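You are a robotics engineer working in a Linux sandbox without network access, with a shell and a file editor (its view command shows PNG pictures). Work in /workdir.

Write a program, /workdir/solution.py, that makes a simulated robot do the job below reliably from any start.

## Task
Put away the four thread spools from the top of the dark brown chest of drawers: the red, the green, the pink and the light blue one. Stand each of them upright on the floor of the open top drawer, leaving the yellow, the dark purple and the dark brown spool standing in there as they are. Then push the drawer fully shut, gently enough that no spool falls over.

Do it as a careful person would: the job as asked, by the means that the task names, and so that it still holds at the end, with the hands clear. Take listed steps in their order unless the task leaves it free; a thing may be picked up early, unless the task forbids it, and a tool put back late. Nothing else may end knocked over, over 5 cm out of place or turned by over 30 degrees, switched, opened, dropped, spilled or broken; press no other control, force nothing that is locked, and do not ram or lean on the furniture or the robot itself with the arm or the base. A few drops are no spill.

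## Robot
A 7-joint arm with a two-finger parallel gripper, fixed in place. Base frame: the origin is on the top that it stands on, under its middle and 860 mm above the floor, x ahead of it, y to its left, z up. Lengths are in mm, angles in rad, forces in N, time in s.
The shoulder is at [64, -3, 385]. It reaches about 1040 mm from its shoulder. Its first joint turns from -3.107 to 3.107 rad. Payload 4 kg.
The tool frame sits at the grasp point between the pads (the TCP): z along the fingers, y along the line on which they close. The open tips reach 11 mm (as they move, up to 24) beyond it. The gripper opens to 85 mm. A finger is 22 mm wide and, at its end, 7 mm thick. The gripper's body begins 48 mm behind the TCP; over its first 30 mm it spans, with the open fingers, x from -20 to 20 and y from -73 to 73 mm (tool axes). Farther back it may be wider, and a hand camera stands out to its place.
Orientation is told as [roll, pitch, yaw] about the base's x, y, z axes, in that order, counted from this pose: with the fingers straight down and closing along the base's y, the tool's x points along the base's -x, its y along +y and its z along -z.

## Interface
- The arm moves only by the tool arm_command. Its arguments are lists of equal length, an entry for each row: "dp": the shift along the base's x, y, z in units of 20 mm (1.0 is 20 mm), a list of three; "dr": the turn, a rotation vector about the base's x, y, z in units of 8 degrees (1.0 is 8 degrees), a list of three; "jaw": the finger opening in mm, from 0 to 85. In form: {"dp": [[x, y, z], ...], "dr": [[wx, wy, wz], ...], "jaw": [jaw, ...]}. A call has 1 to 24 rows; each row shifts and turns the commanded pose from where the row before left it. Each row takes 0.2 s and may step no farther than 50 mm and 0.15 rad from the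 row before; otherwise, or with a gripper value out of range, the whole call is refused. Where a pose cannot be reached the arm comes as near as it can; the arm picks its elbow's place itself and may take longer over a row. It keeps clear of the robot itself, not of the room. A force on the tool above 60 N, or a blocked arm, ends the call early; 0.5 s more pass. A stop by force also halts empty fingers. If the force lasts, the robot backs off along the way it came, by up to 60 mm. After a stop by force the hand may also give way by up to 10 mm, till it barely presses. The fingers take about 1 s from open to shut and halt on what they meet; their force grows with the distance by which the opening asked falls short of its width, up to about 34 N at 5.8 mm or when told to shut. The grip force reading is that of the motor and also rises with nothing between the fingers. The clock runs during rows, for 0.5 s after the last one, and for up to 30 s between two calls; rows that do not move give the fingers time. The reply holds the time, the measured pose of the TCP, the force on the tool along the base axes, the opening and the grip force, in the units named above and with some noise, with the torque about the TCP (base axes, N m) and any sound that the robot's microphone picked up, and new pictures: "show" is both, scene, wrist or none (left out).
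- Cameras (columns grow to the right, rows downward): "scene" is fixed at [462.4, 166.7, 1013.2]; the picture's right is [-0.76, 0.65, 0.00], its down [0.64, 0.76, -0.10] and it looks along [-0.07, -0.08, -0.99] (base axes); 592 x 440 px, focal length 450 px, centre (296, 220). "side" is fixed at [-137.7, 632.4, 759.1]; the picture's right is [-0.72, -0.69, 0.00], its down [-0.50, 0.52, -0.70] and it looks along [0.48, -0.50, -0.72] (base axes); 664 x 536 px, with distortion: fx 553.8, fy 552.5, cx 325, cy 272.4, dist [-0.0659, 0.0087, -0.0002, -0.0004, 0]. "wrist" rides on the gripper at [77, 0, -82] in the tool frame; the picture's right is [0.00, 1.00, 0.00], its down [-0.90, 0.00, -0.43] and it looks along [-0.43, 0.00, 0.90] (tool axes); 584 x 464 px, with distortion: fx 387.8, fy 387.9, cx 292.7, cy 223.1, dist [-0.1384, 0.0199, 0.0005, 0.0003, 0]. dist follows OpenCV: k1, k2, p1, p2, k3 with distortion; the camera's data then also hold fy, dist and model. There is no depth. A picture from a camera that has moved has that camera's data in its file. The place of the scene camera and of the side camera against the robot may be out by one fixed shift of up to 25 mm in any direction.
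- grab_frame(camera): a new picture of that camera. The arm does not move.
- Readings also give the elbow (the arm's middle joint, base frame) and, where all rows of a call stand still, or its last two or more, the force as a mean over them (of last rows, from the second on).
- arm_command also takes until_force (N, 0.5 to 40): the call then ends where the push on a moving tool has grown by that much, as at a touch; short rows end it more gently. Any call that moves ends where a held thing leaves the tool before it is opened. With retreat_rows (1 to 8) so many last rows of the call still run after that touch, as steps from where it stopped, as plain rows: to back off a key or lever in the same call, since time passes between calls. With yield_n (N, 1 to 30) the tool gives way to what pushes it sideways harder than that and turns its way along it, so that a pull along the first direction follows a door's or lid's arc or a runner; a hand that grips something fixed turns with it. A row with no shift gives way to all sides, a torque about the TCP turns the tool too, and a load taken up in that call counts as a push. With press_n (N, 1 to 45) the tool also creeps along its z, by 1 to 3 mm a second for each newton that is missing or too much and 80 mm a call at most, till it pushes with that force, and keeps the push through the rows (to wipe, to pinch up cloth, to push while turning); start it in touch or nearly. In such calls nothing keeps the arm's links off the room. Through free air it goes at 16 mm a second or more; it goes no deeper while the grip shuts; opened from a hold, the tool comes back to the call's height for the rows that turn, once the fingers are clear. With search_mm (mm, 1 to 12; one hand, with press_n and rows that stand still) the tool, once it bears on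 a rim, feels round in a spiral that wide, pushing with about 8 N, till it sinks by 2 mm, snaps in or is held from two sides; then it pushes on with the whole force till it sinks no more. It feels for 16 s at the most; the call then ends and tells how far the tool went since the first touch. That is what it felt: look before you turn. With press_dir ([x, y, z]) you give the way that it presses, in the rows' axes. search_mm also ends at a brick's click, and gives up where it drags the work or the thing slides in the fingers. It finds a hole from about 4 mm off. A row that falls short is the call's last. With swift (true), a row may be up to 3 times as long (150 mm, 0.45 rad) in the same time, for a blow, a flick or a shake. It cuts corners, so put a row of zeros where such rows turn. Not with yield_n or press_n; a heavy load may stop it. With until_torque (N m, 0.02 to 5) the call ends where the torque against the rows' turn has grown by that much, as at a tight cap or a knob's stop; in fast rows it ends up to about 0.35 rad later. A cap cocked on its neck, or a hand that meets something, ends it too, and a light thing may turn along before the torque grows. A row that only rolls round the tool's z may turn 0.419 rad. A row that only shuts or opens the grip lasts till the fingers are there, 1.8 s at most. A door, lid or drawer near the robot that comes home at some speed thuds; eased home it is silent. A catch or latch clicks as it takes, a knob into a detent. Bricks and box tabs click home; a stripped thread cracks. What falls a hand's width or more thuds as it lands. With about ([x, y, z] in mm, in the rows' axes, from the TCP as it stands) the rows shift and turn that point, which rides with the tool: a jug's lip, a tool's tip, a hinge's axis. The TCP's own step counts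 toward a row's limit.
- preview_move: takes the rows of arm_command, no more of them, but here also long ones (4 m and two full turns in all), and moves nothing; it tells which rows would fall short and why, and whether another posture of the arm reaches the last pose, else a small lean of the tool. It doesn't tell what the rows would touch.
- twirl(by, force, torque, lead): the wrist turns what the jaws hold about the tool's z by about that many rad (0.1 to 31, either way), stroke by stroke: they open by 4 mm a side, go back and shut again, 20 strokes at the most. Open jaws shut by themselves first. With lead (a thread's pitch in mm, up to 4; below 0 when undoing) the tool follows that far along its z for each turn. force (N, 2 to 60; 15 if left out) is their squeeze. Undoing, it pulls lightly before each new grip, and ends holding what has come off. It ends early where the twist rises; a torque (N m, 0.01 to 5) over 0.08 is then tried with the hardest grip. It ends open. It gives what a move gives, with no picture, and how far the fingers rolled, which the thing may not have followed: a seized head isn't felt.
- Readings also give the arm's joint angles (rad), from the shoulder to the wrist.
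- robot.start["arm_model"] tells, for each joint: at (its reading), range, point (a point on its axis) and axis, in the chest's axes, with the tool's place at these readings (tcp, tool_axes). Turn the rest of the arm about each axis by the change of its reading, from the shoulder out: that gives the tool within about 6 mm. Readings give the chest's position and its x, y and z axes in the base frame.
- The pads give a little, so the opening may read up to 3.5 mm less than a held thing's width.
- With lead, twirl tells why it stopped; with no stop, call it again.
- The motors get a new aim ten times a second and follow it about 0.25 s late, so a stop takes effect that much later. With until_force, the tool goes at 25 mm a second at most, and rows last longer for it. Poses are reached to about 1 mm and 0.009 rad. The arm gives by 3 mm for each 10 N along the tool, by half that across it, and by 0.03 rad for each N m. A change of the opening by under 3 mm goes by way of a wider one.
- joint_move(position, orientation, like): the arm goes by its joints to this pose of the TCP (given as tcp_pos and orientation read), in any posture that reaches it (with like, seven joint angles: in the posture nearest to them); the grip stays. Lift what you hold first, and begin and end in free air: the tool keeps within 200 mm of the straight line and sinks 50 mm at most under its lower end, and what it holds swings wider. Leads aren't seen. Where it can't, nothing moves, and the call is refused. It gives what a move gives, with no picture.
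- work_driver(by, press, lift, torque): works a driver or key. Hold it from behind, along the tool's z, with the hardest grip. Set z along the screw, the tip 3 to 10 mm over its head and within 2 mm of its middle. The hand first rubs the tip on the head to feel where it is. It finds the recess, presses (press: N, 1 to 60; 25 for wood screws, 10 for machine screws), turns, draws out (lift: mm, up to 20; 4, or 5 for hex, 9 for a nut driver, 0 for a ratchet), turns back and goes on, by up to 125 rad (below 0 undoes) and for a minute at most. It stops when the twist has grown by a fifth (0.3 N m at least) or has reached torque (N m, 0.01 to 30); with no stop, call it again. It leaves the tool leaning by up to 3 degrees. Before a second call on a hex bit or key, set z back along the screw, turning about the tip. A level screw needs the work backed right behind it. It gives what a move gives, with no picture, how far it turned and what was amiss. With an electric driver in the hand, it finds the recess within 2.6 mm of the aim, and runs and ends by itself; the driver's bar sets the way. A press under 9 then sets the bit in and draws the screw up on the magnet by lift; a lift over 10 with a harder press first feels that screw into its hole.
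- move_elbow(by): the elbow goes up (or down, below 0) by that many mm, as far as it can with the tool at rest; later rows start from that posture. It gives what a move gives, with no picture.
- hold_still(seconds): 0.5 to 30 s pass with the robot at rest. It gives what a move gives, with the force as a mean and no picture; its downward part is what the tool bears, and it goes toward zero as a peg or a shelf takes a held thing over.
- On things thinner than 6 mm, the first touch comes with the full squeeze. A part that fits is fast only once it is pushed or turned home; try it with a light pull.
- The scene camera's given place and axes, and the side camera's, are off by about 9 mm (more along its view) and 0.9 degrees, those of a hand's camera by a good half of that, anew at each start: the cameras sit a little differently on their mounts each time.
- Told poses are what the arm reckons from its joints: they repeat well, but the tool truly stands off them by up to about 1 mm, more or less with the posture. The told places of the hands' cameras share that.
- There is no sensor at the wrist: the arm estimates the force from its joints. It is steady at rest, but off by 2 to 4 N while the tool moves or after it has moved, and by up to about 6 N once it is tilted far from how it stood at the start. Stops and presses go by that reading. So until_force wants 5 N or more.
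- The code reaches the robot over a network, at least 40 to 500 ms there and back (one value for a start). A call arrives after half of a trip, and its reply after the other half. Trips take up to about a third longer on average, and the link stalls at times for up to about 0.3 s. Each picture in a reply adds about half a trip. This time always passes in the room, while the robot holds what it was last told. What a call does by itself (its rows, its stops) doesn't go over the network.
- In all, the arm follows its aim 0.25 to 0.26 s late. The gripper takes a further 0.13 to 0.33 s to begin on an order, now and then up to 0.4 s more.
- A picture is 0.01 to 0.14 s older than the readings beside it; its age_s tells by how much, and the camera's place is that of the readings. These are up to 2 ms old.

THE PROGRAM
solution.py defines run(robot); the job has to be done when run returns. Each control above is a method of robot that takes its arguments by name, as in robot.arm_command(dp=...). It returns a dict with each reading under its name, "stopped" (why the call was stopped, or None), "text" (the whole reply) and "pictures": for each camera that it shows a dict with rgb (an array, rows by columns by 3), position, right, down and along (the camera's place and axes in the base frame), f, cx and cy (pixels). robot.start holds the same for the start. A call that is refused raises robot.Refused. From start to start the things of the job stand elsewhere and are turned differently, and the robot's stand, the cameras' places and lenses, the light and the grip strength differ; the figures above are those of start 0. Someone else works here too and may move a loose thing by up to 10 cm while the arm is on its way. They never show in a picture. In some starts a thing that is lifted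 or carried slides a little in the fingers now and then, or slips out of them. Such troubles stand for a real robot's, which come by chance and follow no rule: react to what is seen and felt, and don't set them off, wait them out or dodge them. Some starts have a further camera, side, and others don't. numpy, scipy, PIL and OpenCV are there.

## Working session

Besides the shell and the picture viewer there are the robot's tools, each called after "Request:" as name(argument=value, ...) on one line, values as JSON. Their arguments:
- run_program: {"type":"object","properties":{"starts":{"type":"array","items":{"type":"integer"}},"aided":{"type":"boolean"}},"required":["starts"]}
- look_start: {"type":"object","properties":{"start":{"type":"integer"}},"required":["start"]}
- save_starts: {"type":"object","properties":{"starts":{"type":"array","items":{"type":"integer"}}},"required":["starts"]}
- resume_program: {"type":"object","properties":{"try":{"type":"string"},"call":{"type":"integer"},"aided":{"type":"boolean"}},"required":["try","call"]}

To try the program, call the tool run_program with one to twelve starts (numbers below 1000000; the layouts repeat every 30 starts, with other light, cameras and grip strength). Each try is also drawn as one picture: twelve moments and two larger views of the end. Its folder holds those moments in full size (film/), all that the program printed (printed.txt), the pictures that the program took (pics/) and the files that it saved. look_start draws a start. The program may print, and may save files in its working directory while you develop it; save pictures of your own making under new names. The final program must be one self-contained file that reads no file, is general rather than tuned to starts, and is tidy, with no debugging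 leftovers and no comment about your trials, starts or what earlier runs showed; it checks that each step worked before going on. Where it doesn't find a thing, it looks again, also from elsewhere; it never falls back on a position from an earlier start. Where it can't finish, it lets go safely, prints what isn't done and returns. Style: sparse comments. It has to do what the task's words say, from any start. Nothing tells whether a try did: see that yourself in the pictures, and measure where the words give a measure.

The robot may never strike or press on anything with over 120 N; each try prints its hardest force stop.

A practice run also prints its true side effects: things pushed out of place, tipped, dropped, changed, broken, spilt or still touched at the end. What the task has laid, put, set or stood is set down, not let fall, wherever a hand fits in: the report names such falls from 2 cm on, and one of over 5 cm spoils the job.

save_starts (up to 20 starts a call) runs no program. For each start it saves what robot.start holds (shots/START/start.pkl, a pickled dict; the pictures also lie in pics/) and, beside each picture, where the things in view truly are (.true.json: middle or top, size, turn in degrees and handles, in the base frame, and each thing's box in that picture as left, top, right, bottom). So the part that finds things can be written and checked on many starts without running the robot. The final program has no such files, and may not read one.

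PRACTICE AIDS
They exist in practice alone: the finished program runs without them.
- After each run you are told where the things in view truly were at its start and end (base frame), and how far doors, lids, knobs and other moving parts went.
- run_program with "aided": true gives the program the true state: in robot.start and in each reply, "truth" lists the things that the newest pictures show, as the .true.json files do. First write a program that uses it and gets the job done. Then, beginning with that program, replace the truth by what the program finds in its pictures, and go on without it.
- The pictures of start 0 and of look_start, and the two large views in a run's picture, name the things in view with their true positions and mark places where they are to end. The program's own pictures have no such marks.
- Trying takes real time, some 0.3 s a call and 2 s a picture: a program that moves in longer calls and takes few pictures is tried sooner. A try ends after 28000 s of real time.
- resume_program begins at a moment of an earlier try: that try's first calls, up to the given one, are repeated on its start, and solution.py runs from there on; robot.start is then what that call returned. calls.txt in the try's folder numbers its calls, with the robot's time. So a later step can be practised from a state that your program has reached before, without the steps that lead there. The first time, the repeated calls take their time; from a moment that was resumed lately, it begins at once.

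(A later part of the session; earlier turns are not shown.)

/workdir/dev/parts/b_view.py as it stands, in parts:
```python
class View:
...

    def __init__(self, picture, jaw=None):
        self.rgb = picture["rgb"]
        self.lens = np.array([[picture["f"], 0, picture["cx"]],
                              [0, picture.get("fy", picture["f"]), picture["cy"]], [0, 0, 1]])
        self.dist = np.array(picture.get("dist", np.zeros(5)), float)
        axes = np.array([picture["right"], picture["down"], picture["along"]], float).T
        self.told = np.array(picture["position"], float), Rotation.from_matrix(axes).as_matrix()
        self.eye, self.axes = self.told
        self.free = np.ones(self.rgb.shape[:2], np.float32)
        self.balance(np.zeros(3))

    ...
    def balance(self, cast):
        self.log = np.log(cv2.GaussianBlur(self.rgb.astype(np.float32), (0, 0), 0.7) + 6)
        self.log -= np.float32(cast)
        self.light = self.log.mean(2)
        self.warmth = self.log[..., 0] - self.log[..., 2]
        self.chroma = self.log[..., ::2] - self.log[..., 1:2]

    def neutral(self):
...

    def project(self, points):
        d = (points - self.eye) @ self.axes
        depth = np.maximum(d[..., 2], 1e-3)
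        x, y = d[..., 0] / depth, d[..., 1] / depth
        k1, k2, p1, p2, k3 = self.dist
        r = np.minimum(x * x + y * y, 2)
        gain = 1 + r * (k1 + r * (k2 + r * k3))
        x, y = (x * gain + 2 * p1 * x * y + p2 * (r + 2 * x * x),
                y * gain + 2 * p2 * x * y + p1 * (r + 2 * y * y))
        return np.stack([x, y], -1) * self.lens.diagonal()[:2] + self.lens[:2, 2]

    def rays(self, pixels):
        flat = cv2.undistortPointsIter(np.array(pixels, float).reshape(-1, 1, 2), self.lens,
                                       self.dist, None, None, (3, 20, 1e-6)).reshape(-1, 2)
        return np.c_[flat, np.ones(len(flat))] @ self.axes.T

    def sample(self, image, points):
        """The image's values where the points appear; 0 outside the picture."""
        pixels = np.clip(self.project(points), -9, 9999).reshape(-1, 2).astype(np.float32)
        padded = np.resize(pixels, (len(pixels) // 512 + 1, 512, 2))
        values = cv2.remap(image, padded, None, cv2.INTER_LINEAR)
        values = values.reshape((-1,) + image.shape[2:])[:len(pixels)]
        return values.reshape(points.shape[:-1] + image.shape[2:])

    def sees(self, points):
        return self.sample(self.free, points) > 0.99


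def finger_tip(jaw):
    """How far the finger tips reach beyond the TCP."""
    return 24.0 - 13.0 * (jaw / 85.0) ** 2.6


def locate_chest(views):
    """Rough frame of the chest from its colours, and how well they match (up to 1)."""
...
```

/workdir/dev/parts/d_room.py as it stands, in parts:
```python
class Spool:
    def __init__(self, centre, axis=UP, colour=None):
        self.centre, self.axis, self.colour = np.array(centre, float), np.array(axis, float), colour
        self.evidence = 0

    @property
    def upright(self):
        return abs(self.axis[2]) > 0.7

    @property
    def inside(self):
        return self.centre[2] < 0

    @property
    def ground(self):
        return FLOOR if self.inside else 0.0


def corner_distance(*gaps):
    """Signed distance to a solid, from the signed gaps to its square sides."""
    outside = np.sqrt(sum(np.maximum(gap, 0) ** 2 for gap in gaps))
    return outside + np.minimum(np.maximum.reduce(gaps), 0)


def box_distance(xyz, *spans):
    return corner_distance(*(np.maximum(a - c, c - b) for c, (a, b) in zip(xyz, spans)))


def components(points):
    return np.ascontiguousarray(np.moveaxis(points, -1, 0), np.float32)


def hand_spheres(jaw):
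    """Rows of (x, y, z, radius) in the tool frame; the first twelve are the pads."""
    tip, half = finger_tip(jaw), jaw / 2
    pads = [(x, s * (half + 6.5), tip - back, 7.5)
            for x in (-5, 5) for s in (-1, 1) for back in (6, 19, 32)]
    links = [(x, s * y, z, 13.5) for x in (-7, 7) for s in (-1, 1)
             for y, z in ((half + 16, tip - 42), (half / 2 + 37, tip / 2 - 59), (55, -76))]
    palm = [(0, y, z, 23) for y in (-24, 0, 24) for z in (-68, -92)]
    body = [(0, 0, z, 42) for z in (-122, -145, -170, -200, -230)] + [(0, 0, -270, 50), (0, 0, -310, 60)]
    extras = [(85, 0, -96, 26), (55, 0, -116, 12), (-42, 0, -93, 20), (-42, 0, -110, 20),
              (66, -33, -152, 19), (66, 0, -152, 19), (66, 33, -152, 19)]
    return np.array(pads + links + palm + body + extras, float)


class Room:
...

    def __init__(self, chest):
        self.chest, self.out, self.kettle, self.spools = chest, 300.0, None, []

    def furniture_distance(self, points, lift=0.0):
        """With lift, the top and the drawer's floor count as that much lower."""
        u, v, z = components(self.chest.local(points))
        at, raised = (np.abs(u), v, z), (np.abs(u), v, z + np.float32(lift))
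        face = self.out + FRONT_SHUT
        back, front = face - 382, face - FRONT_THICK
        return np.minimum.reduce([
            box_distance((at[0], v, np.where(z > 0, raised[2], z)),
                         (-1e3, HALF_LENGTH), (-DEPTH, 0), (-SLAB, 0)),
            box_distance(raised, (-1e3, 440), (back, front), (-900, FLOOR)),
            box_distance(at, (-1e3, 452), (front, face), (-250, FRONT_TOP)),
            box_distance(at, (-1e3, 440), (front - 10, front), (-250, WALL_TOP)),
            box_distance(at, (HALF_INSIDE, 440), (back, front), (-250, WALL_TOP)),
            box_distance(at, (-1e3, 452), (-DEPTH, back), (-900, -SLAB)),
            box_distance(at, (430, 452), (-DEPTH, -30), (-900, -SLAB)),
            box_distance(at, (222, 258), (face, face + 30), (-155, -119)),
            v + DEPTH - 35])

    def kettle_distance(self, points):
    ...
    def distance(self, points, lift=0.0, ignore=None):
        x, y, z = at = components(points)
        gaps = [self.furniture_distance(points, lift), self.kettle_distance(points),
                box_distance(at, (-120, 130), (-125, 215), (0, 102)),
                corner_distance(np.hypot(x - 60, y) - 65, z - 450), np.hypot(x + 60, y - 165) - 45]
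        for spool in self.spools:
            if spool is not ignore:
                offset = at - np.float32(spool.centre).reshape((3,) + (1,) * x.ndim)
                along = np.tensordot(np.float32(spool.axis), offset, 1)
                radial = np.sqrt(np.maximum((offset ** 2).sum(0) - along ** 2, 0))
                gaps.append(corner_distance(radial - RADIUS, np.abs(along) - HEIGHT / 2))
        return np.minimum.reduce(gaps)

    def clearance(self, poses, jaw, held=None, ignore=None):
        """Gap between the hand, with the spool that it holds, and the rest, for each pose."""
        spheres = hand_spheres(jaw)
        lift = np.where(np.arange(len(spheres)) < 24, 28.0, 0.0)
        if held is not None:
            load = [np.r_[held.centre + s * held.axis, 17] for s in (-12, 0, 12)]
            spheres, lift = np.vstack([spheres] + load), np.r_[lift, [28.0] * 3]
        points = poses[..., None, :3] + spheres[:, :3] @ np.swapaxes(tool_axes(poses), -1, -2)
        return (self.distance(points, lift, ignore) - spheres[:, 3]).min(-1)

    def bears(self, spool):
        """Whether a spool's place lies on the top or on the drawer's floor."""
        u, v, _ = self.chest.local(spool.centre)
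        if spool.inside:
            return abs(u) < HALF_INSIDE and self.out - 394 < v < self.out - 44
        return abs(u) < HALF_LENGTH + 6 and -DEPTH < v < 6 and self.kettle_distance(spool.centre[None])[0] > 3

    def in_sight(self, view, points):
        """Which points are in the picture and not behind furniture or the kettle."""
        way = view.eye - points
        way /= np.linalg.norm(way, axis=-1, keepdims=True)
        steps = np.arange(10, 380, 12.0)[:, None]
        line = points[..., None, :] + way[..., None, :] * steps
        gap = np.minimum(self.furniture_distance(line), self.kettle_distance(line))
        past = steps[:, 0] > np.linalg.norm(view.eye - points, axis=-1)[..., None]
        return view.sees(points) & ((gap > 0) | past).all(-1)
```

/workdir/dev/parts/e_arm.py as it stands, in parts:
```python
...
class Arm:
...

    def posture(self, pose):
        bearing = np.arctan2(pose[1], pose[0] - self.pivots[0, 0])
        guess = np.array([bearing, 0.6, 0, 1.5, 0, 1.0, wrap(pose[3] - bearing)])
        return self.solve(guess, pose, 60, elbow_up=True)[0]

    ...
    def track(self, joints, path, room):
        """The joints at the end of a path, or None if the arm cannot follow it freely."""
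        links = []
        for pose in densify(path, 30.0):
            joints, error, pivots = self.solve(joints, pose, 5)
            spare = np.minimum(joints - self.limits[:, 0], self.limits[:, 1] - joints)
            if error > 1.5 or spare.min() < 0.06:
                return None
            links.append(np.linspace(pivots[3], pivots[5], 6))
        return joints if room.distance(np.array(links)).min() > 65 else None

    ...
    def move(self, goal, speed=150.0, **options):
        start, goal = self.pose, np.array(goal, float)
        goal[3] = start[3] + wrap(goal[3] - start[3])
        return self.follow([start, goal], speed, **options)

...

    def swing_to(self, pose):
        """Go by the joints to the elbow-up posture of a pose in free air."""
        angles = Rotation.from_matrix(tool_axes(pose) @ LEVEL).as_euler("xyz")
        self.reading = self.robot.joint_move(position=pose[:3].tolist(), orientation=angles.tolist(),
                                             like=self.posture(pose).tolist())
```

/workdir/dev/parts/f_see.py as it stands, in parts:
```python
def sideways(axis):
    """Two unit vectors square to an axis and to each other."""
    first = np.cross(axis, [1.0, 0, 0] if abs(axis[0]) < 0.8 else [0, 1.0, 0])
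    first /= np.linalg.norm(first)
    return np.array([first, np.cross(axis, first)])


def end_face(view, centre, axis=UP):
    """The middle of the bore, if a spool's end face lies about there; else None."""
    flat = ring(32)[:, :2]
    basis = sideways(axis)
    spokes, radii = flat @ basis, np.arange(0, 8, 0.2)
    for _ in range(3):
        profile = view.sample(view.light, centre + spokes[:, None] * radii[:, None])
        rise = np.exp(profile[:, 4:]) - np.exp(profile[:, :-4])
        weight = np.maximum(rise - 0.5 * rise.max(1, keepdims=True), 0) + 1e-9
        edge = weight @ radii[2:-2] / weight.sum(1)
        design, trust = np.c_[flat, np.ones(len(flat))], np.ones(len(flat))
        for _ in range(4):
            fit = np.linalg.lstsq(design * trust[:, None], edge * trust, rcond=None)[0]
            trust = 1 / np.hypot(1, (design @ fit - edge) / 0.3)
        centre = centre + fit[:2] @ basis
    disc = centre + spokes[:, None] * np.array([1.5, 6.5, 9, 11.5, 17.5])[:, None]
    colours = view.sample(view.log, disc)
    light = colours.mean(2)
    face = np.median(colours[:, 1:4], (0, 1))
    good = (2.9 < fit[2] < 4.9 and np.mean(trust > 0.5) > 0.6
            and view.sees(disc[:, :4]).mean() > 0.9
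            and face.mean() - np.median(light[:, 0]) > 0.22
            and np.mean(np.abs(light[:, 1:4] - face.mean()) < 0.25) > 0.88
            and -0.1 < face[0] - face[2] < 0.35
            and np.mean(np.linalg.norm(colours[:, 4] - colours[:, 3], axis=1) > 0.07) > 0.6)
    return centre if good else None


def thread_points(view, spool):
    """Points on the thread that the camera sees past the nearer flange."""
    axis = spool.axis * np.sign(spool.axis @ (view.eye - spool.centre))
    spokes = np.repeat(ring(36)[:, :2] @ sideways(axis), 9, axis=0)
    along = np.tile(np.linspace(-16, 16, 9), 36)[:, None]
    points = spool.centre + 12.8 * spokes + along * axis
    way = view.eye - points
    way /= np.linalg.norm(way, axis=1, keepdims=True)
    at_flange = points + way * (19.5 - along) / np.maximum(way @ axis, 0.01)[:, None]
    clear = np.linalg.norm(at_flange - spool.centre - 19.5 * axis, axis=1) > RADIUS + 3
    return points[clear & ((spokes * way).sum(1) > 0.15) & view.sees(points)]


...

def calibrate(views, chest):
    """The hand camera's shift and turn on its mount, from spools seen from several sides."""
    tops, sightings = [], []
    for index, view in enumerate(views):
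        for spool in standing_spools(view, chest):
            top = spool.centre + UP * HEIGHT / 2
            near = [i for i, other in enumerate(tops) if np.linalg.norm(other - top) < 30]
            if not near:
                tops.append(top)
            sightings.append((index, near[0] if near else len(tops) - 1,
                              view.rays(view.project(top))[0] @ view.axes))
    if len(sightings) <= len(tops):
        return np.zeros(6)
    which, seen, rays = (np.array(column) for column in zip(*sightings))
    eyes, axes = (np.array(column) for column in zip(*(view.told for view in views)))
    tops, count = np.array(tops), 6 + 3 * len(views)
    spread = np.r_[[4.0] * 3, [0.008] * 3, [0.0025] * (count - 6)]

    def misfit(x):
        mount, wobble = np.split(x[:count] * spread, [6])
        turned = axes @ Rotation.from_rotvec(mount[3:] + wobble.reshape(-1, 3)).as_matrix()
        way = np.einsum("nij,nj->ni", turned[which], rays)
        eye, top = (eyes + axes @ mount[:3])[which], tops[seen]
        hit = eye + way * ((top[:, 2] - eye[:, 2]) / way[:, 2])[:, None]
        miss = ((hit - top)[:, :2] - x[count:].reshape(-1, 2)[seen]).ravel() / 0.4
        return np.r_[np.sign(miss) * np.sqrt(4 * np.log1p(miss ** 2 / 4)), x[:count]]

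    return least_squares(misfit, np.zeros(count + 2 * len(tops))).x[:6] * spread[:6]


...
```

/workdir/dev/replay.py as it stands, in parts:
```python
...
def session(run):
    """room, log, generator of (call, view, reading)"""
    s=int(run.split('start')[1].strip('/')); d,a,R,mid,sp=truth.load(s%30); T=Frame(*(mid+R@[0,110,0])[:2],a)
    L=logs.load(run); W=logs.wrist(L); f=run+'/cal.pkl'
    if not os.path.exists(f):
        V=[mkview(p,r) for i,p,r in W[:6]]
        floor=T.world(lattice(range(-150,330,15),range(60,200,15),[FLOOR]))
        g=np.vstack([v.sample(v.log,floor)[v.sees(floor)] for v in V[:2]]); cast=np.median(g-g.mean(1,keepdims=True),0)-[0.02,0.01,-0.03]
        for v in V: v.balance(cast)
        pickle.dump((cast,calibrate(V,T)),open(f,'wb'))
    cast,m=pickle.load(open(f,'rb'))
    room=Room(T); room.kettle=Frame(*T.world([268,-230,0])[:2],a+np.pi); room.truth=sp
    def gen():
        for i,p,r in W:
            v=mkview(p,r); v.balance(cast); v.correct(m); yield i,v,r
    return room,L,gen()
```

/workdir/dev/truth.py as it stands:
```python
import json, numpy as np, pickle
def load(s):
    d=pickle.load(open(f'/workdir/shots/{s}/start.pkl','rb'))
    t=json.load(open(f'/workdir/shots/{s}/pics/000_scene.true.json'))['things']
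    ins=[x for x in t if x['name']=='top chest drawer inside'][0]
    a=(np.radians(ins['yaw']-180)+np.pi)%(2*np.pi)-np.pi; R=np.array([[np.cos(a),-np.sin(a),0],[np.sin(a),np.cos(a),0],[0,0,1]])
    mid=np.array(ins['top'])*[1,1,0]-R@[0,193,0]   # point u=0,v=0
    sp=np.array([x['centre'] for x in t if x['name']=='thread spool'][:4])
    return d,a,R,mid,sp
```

View /tmp/g.png

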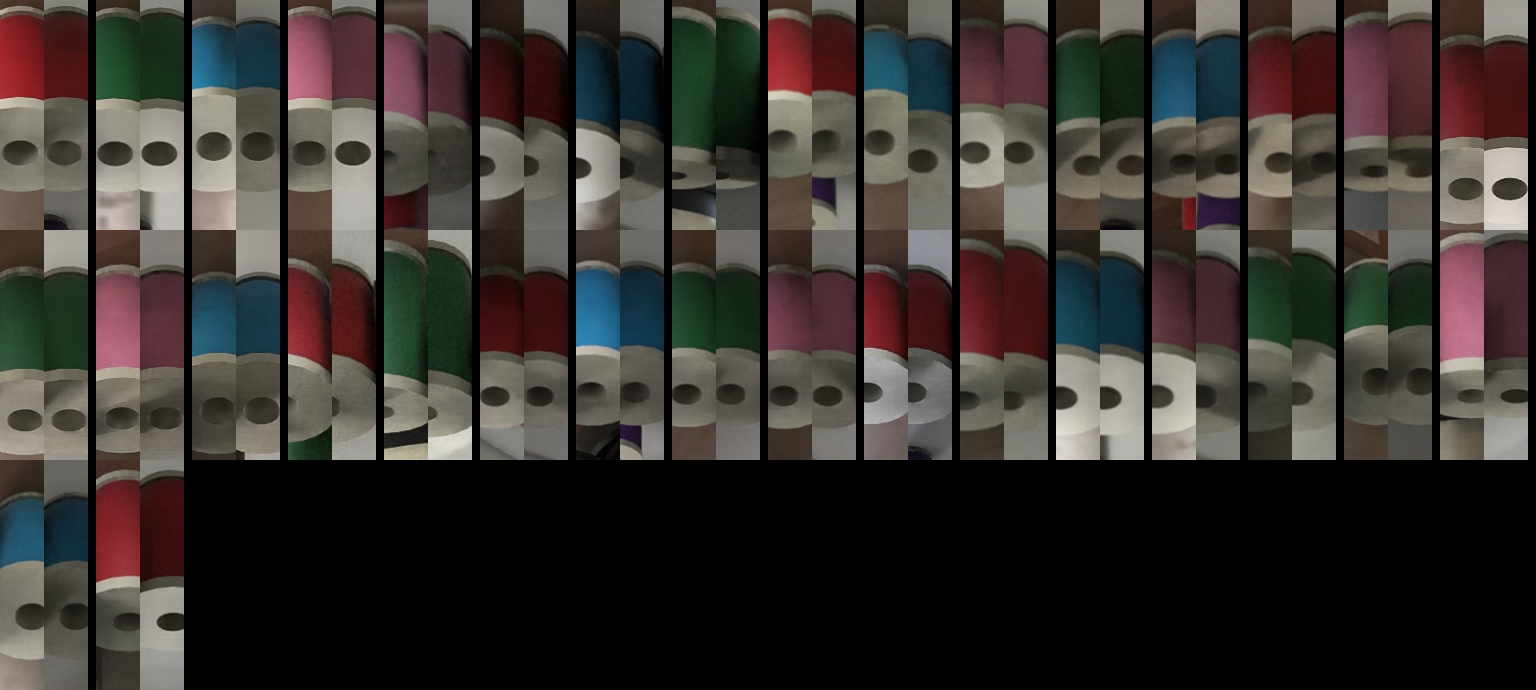

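View /tmp/h.png

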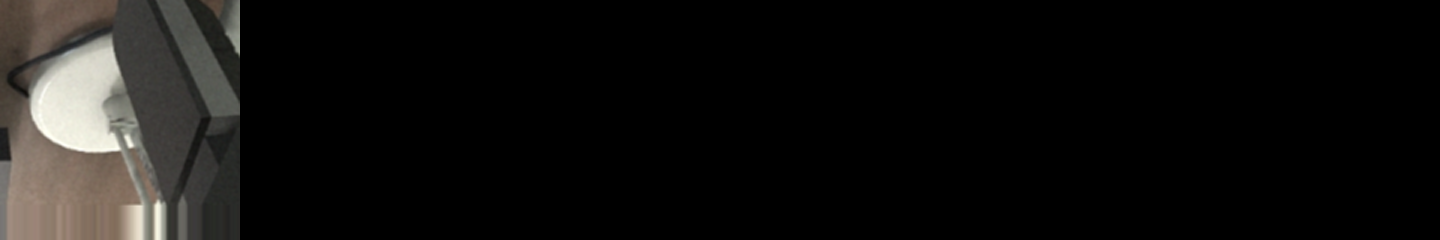

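```bash
cd /workdir && cp -r dev/parts dev/parts_v1 && cat > dev/parts/a_head.py <<'E'
"""Put the four thread spools away in the open top drawer and push it shut.

Lengths are in mm and angles in rad, in the robot's base frame unless they are
called local. A hand pose is (x, y, z, heading, tilt): the fingers always close
along a level line, the heading is the side on which the hand camera stands out,
and a positive tilt leans the hand to that side.
"""
from collections import Counter, namedtuple

import cv2
import numpy as np
from scipy.optimize import least_squares
from scipy.spatial.transform import Rotation

TO_PUT_AWAY = ("red", "green", "pink", "light blue")
TO_LEAVE = ("yellow", "dark purple", "dark brown")
# A thread's hue is the direction of its (log R/G, log B/G) from that of grey things.
HUES = {"red": 0.12, "pink": 0.44, "dark purple": 1.13, "light blue": 2.76, "green": -2.66,
        "yellow": -1.42, "dark brown": -0.55}
GREY = np.float32([0.04, -0.07])
RADIUS, HEIGHT, BORE = 14.0, 45.0, 3.8
THREAD_RADIUS, THREAD_END = 12.8, 19.5

# The chest's local frame lies at the middle of its top's front edge, y pointing out.
HALF_LENGTH, DEPTH, SLAB = 475.0, 450.0, 22.0
FLOOR, WALL_TOP, HALF_INSIDE = -217.0, -100.0, 418.0
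FRONT_TOP, FRONT_THICK, FRONT_SHUT = -27.0, 18.0, -12.0

UP = np.array([0.0, 0.0, 1.0])
LEVEL = np.diag([-1.0, 1.0, -1.0])


class Trouble(Exception):
    """A step that could not be done."""


def wrap(angle):
    return (angle + np.pi) % (2 * np.pi) - np.pi


def spin(angle):
    return Rotation.from_euler("z", angle).as_matrix()


def unit(vectors):
    return vectors / (np.linalg.norm(vectors, axis=-1, keepdims=True) + 1e-9)


def lattice(*axes):
    return np.stack(np.meshgrid(*axes, indexing="ij"), -1).reshape(-1, len(axes)).astype(float)


def level(angles):
    return np.stack([np.cos(angles), np.sin(angles), 0 * angles], -1)


def ring(count):
    return level(np.linspace(0, 2 * np.pi, count, endpoint=False))


def soft(value, low, high):
    return np.clip((value - low) / (high - low), 0, 1).astype(np.float32)


def tool_axes(pose):
    ch, sh = np.cos(pose[..., 3]), np.sin(pose[..., 3])
    ct, st = np.cos(pose[..., 4]), np.sin(pose[..., 4])
    return np.stack([np.stack([ch * ct, sh * ct, -st], -1), np.stack([sh, -ch, 0 * sh], -1),
                     np.stack([-ch * st, -sh * st, -ct], -1)], -1)


def backed_off(pose, distance):
    moved = np.array(pose, float)
    moved[..., :3] -= distance * tool_axes(moved)[..., 2]
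    return moved


def raised(pose, by):
    return pose + np.array([0, 0, by, 0, 0])


def finger_tip(jaw):
    """How far the finger tips reach beyond the TCP."""
    return 24.0 - 13.0 * (jaw / 85.0) ** 2.6


def finger_depth(jaw, tilt):
    """How far the lowest corner of a finger lies under the TCP."""
    return finger_tip(jaw) * np.cos(tilt) + 11 * np.abs(np.sin(tilt))


class Frame:
    """A place and a turn about the vertical."""

    def __init__(self, x, y, yaw):
        self.origin, self.yaw, self.turn = np.array([x, y, 0.0]), yaw, spin(yaw)

    def world(self, points):
        return np.asarray(points, float) @ self.turn.T + self.origin

    def local(self, points):
        return (np.asarray(points, float) - self.origin) @ self.turn

    def pose(self, u, v, z, heading, tilt):
        return np.r_[self.world([u, v, z]), self.yaw + heading, tilt]


class Spool:
    """A spool's place and colour; evidence is the number of pixels that told the colour."""

    def __init__(self, centre, axis=UP, colour=None, evidence=0):
        self.centre, self.axis = np.array(centre, float), np.array(axis, float)
        self.colour, self.evidence = colour, evidence

    @property
    def upright(self):
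        return abs(self.axis[2]) > 0.7

    @property
    def inside(self):
        return self.centre[2] < 0

    def in_hand(self, pose):
        axes = tool_axes(pose)
        return Spool((self.centre - pose[:3]) @ axes, self.axis @ axes, self.colour, self.evidence)

    def carried_to(self, pose):
        axes = tool_axes(pose)
        return Spool(pose[:3] + axes @ self.centre, axes @ self.axis, self.colour, self.evidence)

    def rims(self, margin=0.0):
        first = unit(np.cross(self.axis, [0.6, 0.7, 0.4]))
        spokes = ring(16)[:, :2] @ [first, np.cross(self.axis, first)]
        return np.vstack([self.centre + (RADIUS + margin) * spokes + end * self.axis
                          for end in (-HEIGHT / 2 - margin, HEIGHT / 2 + margin)])


E
python3 - <<'E'
import re
p='/workdir/dev/parts/b_view.py'; s=open(p).read()
s=s.replace("def __init__(self, picture, jaw=None):","def __init__(self, picture):")
s=s.replace("""        self.chroma = self.log[..., ::2] - self.log[..., 1:2]
""","""        self.chroma = self.log[..., ::2] - self.log[..., 1:2] - GREY
        self.threads = {}

    def thread(self, colour):
        \"\"\"How much each pixel looks like thread of a colour, from 0 to 1.\"\"\"
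        if not self.threads:
            hue = np.arctan2(self.chroma[..., 1], self.chroma[..., 0])
            strength = np.hypot(self.chroma[..., 0], self.chroma[..., 1])
            off_wood = np.minimum(np.abs(wrap(hue - HUES["dark brown"])), np.pi / 2)
            vivid = soft(strength * np.sin(off_wood), 0.14, 0.24)
            for name, own in HUES.items():
                shade = soft(strength, 0.1, 0.16) * (1 - vivid) if name == "dark brown" else vivid
                self.threads[name] = shade * soft(np.abs(wrap(hue - own)), 0.6, 0.45)
        return self.threads[colour]
""")
s=s.replace("""    def project(self, points):""","""    def without(self, spools, margin):
        \"\"\"The mask of usable pixels, less those that these spools take up.\"\"\"
        free = self.free.copy()
        for spool in spools:
            outline = cv2.convexHull(self.project(spool.rims(margin)).astype(np.int32))
            cv2.fillConvexPoly(free, outline, 0)
        return free

    def project(self, points):""")
s=s.replace('''def finger_tip(jaw):
    """How far the finger tips reach beyond the TCP."""
    return 24.0 - 13.0 * (jaw / 85.0) ** 2.6


''','')
open(p,'w').write(s)

p='/workdir/dev/parts/d_room.py'; s=open(p).read()
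s=s[s.index('def corner_distance'):]
s=s.replace('''    def __init__(self, chest):
        self.chest, self.out, self.kettle, self.spools = chest, 300.0, None, []
''','''    def __init__(self, chest, out, kettle=None):
        self.chest, self.out, self.kettle, self.spools = chest, out, kettle, []
''')
s=s.replace('''        at, raised = (np.abs(u), v, z), (np.abs(u), v, z + np.float32(lift))
''','''        at, lifted = (np.abs(u), v, z), (np.abs(u), v, z + np.float32(lift))
''').replace("raised[2]","lifted[2]").replace("box_distance(raised,","box_distance(lifted,")
s=s.replace('''            v + DEPTH - 35])
''','''            # The wall with its plugs, and the corner behind the robot with the lamp.
            v + DEPTH - 35, corner_distance(u + 150, v + 260)])
''')
s=s.replace('''        gaps = [self.furniture_distance(points, lift), self.kettle_distance(points),
                box_distance(at, (-120, 130), (-125, 215), (0, 102)),
                corner_distance(np.hypot(x - 60, y) - 65, z - 450), np.hypot(x + 60, y - 165) - 45]
''','''        stand = [box_distance(at, (-120, 130), (-125, 215), (0, 102)),
                 corner_distance(np.hypot(x - 60, y) - 65, z - 450, -z),
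                 corner_distance(np.hypot(x + 60, y - 165) - 45, -z)]
        gaps = stand + [self.furniture_distance(points, lift), self.kettle_distance(points)]
''')
s=s.replace('''    def clearance(self, poses, jaw, held=None, ignore=None):
        """Gap between the hand, with the spool that it holds, and the rest, for each pose."""
        spheres = hand_spheres(jaw)
        lift = np.where(np.arange(len(spheres)) < 24, 28.0, 0.0)
        if held is not None:
            load = [np.r_[held.centre + s * held.axis, 17] for s in (-12, 0, 12)]
            spheres, lift = np.vstack([spheres] + load), np.r_[lift, [28.0] * 3]
''','''    def clearance(self, poses, jaw, held=None, ignore=None, landing=False):
        """Gap round the hand and its spool at each pose; to land, the fingers may near the ground."""
        spheres = hand_spheres(jaw)
        if held is not None:
            spheres = np.vstack([np.r_[held.centre + s * held.axis, 17] for s in (-12, 0, 12)] + [spheres])
        lift = 28.0 * landing * (spheres[:, 3] < 18)
''')
s=s.replace('''    """Rows of (x, y, z, radius) in the tool frame; the first twelve are the pads."""''','''    """The hand as rows of (x, y, z, radius) in the tool frame."""''')
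s=s.replace("(55, 0, -116, 12)","(52, 0, -118, 18)")
s=s.replace('''        u, v, _ = self.chest.local(spool.centre)
        if spool.inside:
            return abs(u) < HALF_INSIDE and self.out - 394 < v < self.out - 44
        return abs(u) < HALF_LENGTH + 6 and -DEPTH < v < 6 and self.kettle_distance(spool.centre[None])[0] > 3
''','''        u, v, _ = self.chest.local(spool.centre)
        if spool.inside:
            return abs(u) < HALF_INSIDE and self.out - 394 < v < self.out - 44
        at = spool.centre[None]
        return (abs(u) < HALF_LENGTH + 6 and -DEPTH < v < 6 and (u > -170 or v > -280)
                and self.kettle_distance(at)[0] > 3)
''')
s=s.replace('''        way = view.eye - points
        way /= np.linalg.norm(way, axis=-1, keepdims=True)
        steps = np.arange(10, 380, 12.0)[:, None]
        line = points[..., None, :] + way[..., None, :] * steps
''','''        steps = np.arange(10, 380, 12.0)[:, None]
        line = points[..., None, :] + unit(view.eye - points)[..., None, :] * steps
''')
# keep the wall and the lamp's corner out of the sight test
s=s.replace('''(-155, -119)),
            # The wall with its plugs, and the corner behind the robot with the lamp.
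            v + DEPTH - 35, corner_distance(u + 150, v + 260)])''','''(-155, -119))])''')
s=s.replace('''        gaps = stand + [self.furniture_distance(points, lift), self.kettle_distance(points)]
''','''        u, v, _ = components(self.chest.local(points))
        wall_and_lamp = [v + DEPTH - 35, corner_distance(u + 150, v + 260)]
        gaps = stand + wall_and_lamp + [self.furniture_distance(points, lift), self.kettle_distance(points)]
''')
open(p,'w').write(s)

p='/workdir/dev/parts/e_arm.py'; s=open(p).read()
s=s.replace("links.append(np.linspace(pivots[3], pivots[5], 6))","links.append(np.vstack([pivots[2], np.linspace(pivots[3], pivots[5], 6)]))")
s=s.replace('''    def swing_to(self, pose):''','''    def wait(self, seconds):
        self.reading = self.robot.hold_still(seconds=seconds)

    def swing_to(self, pose):''')
s=s.replace('''        self.reading = self.robot.joint_move(position=pose[:3].tolist(), orientation=angles.tolist(),
                                             like=self.posture(pose).tolist())
''','''        try:
            self.reading = self.robot.joint_move(position=pose[:3].tolist(), orientation=angles.tolist(),
                                                 like=self.posture(pose).tolist())
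        except self.robot.Refused:
            self.move(pose)
''')
s=s.replace('''    @property
    def axes(self):''','''    @property
    def width(self):
        return self.reading["grip_width"]

    @property
    def axes(self):''')
s=s.replace('''    def posture(self, pose):
        bearing = np.arctan2(pose[1], pose[0] - self.pivots[0, 0])
''','''    def bearing(self, poses):
        return np.arctan2(poses[..., 1] - self.pivots[0, 1], poses[..., 0] - self.pivots[0, 0])

    def posture(self, pose):
        bearing = self.bearing(pose)
''')
open(p,'w').write(s)

p='/workdir/dev/parts/f_see.py'; s=open(p).read()
rest=s[s.index('def calibrate'):]
face=s[s.index('def end_face'):s.index('def thread_points')]
face=face.replace('def end_face(view, centre, axis=UP):','def top_face(view, centre):').replace("a spool's end face","a standing spool's top")
face=face.replace('''    flat = ring(32)[:, :2]
    basis = sideways(axis)
    spokes, radii = flat @ basis, np.arange(0, 8, 0.2)
''','''    spokes, radii = ring(32), np.arange(0, 8, 0.2)
''').replace("np.c_[flat, np.ones(len(flat))], np.ones(len(flat))","spokes + UP, np.ones(len(spokes))").replace("centre + fit[:2] @ basis","centre + fit * [1, 1, 0]")
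new='''def thread_patches(view, centres, axes, margin=0.0):
    """For spools in these poses: points on the thread, and how many pixels show each."""
    centres, axes = centres[:, None, None], axes[:, None, None]
    axes = axes * np.where(((view.eye - centres) * axes).sum(-1, keepdims=True) < 0, -1, 1)
    across = unit(np.cross(axes, view.eye - centres))
    turn = np.linspace(-1.5, 1.5, 15)[:, None, None]
    along = np.linspace(margin - THREAD_END, THREAD_END, 14)[:, None]
    corners = centres + along * axes + THREAD_RADIUS * (np.cos(turn) * np.cross(across, axes)
                                                        + np.sin(turn) * across)
    points, pixels = (corners[:, 1:, 1:] + corners[:, :-1, :-1]) / 2, view.project(corners)
    a, b = pixels[:, 1:, 1:] - pixels[:, :-1, :-1], pixels[:, 1:, :-1] - pixels[:, :-1, 1:]
    area = np.maximum(a[..., 0] * b[..., 1] - a[..., 1] * b[..., 0], 0) / 2
    way, off_flange = view.eye - points, points - centres - THREAD_END * axes
    reach = -(off_flange * axes).sum(-1) / np.maximum((way * axes).sum(-1), 1e-3)
    passing = np.linalg.norm(off_flange + way * reach[..., None], axis=-1)
    area = area * soft(passing - RADIUS - margin, -1, 1)
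    return points.reshape(len(points), -1, 3), area.reshape(len(points), -1)


def colour_name(chroma):
    hue = np.arctan2(chroma[1], chroma[0])
    return min(HUES, key=lambda name: abs(wrap(hue - HUES[name])))


def thread_colour(view, spool):
    """The colour of the thread where a spool is thought to be, or None; and the pixels looked at."""
    points, area = (a[0] for a in thread_patches(view, spool.centre[None], spool.axis[None], 2.5))
    area = area * view.sees(points)
    if area.sum() < 30:
        return None, 0
    name = colour_name(area @ view.sample(view.chroma, points))
    share = area @ view.sample(view.thread(name), points) / area.sum()
    wood = name == "dark brown" and not spool.inside
    return (name if share > 0.35 and not wood else None), area.sum()


def standing_spools(view, chest):
    """The upright spools in a picture, on the top and in the drawer."""
    pattern = soft(np.hypot(*np.mgrid[-9:10, -9:10]), BORE - 1, BORE + 1)
    found = []
    for ground, span in ((0.0, (-DEPTH - 20, 70)), (FLOOR, (-130, 330))):
        us, vs = np.arange(-540, 540), np.arange(*span)
        plane = chest.world(lattice(us, vs, [ground + HEIGHT])).reshape(len(us), len(vs), 3)
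        match = cv2.matchTemplate(view.sample(view.light, plane), pattern, cv2.TM_CCOEFF_NORMED)
        peaks = plane[9:-9, 9:-9][(match > 0.62) & (match == cv2.dilate(match, np.ones((15, 15))))]
        for centre in peaks[view.sees(peaks)]:
            centre = top_face(view, centre)
            if centre is not None:
                spool = Spool(centre - UP * HEIGHT / 2)
                spool.colour, pixels = thread_colour(view, spool)
                spool.evidence = pixels if spool.colour else 0
                if spool.colour or pixels < 200:
                    found.append(spool)
    return found


def fit_thread(view, patch, free, centre, lying):
    """The spool near a place whose thread best covers a patch, and their overlap (up to 1)."""
    steps = lattice(range(-2, 3), range(-2, 3), range(-2, 3) if lying else [0])
    best = np.r_[centre[:2], 0]
    for shift, turn in ((5, 0.63), (3.5, 0.2), (2, 0.1), (0.8, 0.04), (0.3, 0.015)):
        trials = best + steps * [shift, shift, turn]
        centres = np.c_[trials[:, :2], np.full(len(trials), centre[2])]
        axes = level(trials[:, 2]) if lying else np.tile(UP, (len(trials), 1))
        points, area = thread_patches(view, centres, axes)
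        both, model = ((area * view.sample(image, points)).sum(1) for image in (patch, free))
        overlap = both / (model + patch.sum() - both)
        i = overlap.argmax()
        best = trials[i]
    return Spool(centres[i], axes[i]), overlap[i]


def lying_spools(view, room, standing):
    """The spools that lie on their side in a picture, beside those known to stand."""
    free, found = view.without(standing, 1.5), []
    for name in HUES:
        mask = view.thread(name) * free
        count, labels, stats, middles = cv2.connectedComponentsWithStats((mask > 0.5).astype(np.uint8))
        for i in np.flatnonzero(stats[1:, cv2.CC_STAT_AREA] > 100) + 1:
            ray, pixels = view.rays(middles[i])[0], stats[i, cv2.CC_STAT_AREA]
            for ground in (FLOOR,) if name == "dark brown" else (0.0, FLOOR):
                depth = (ground + RADIUS - view.eye[2]) / min(ray[2], -1e-3)
                centre = view.eye + ray * depth
                if not (depth > 0 and 300 < pixels * (depth / view.lens[0, 0]) ** 2 < 1600
                        and room.bears(Spool(centre)) and room.in_sight(view, centre)
                        and colour_name(view.chroma[labels == i].mean(0)) == name):
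                    continue
                patch = mask * cv2.dilate((labels == i).astype(np.uint8), np.ones((5, 5)))
                spool, overlap = fit_thread(view, patch, free, centre, True)
                if overlap > 0.7 and view.sees(spool.rims()).mean() > 0.85:
                    higher = view.eye + ray * (ground + HEIGHT / 2 - view.eye[2]) / ray[2]
                    if overlap > fit_thread(view, patch, free, higher, False)[1] + 0.05:
                        found.append(Spool(spool.centre, spool.axis, name, pixels))
    return found


def visible_spools(view, room):
    standing = [spool for spool in standing_spools(view, room.chest)
                if room.bears(spool) and room.in_sight(view, spool.centre + UP * HEIGHT / 2)]
    return standing + lying_spools(view, room, standing)


'''
open(p,'w').write(face+new+rest)
E
sed -i 's/room=Room(T); /room=Room(T,300.); /' dev/replay.py
cat > dev/t_see.py <<'E'
exec(open('dev/replay.py').read())
_fit=fit_thread; Q=[]
def fit_thread(*a):
    r=_fit(*a); Q.append((a[-1],round(float(r[1]),2))); return r
for run in sys.argv[1:]:
    room,L,G=session(run); out=[]
    N=room.chest.world([[210,123,-195],[-60,53,-195],[-170,143,-195]]); names=['red','green','light blue','pink','yellow','dark purple','dark brown']
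    S=np.vstack([room.truth,N]); cnt=Counter(); t0=time.time(); n=0
    for i,v,r in G:
        if 23<r['grip_width']<29: continue
        Q.clear(); n+=1
        for x in visible_spools(v,room):
            k=np.linalg.norm(S-x.centre,axis=1).argmin()
            if not x.upright: out.append('LY %d %s %s %.2f'%(i,x.colour,x.centre.round(),np.arctan2(x.axis[1],x.axis[0])))
            elif np.linalg.norm(S[k]-x.centre)<12:
                cnt['ok' if x.colour==names[k] else 'none' if x.colour is None else '%s>%s(%d)'%(names[k],x.colour,x.evidence)]+=1
            elif not x.inside or x.colour not in names[:4]: out.append('?? %d %s %s'%(i,x.colour,x.centre.round()))
        if any(q[1]>0.65 for q in Q): out.append('%d%s'%(i,[q[1] for q in Q]))
    print(run,dict(cnt),round((time.time()-t0)/n,2),*out)
E
python3 dev/t_see.py runs/00[78]_*
```

```text
runs/007_start0 {'ok': 39, 'none': 2} 0.18 8[0.85] 18[0.91, 0.54] 22[0.77, 0.83] 33[0.71, 0.98] 35[0.73, 0.92, 0.95] 39[0.91] 51[0.71, 0.95]
runs/007_start6 {'ok': 30, 'none': 4, 'yellow>dark brown(395)': 1} 0.18 8[0.89, 0.73, 0.88] 10[0.85] 22[0.81, 0.77] 33[0.87] 70[0.93]
runs/008_start1 {'ok': 25, 'none': 4} 0.18 6[0.73, 0.85] 16[0.75, 0.87] 18[0.84, 0.91] 34[0.71, 0.91] ?? 36 None [441. -29.  22.] ?? 38 red [441. -30.  22.] 38[0.86] 54[0.76]
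runs/008_start10 {'ok': 32, 'none': 5} 0.18 8[0.78, 0.63] 18[0.79, 0.91, 0.75] 22[0.96] 33[0.71, 0.98] 35[0.81] 39[0.91, 0.62] 51[0.88] 53[0.86]
runs/008_start11 {'ok': 43, 'none': 3} 0.17 8[0.81] 10[0.75, 0.91] 18[0.71, 0.96] 22[0.67, 0.77] ?? 27 pink [584.  44.  22.] 27[0.71, 0.96] 62[0.82] ?? 64 pink [585.  44.  22.] 64[0.78] ?? 68 pink [584.  43.  22.] 68[0.78] 99[0.78]
runs/008_start17 {'ok': 27, 'none': 3} 0.2 6[0.74, 0.86] 8[0.66] 14[0.73] 22[0.84, 0.81] 65[0.94, 0.99]
runs/008_start2 {'ok': 37, 'none': 4} 0.22 6[0.89, 0.69] 18[0.88] 33[0.83] 40[0.69] 52[0.81] ?? 89 None [  78.  410. -194.]
runs/008_start20 {'ok': 23, 'none': 5} 0.22 10[0.73, 0.89] 16[0.88] 18[0.74] 35[0.9, 0.82] 46[0.73, 0.95]
runs/008_start4 {'ok': 33, 'none': 4, 'yellow>dark brown(595)': 1} 0.2 18[0.92] 35[0.77] 51[0.72, 0.9] 69[0.91] 76[0.8]
runs/008_start8 {'ok': 26, 'none': 5} 0.18 14[0.75] 22[0.82] 34[0.82] 36[0.69] 52[0.79] 89[0.71, 0.93, 0.8]
```

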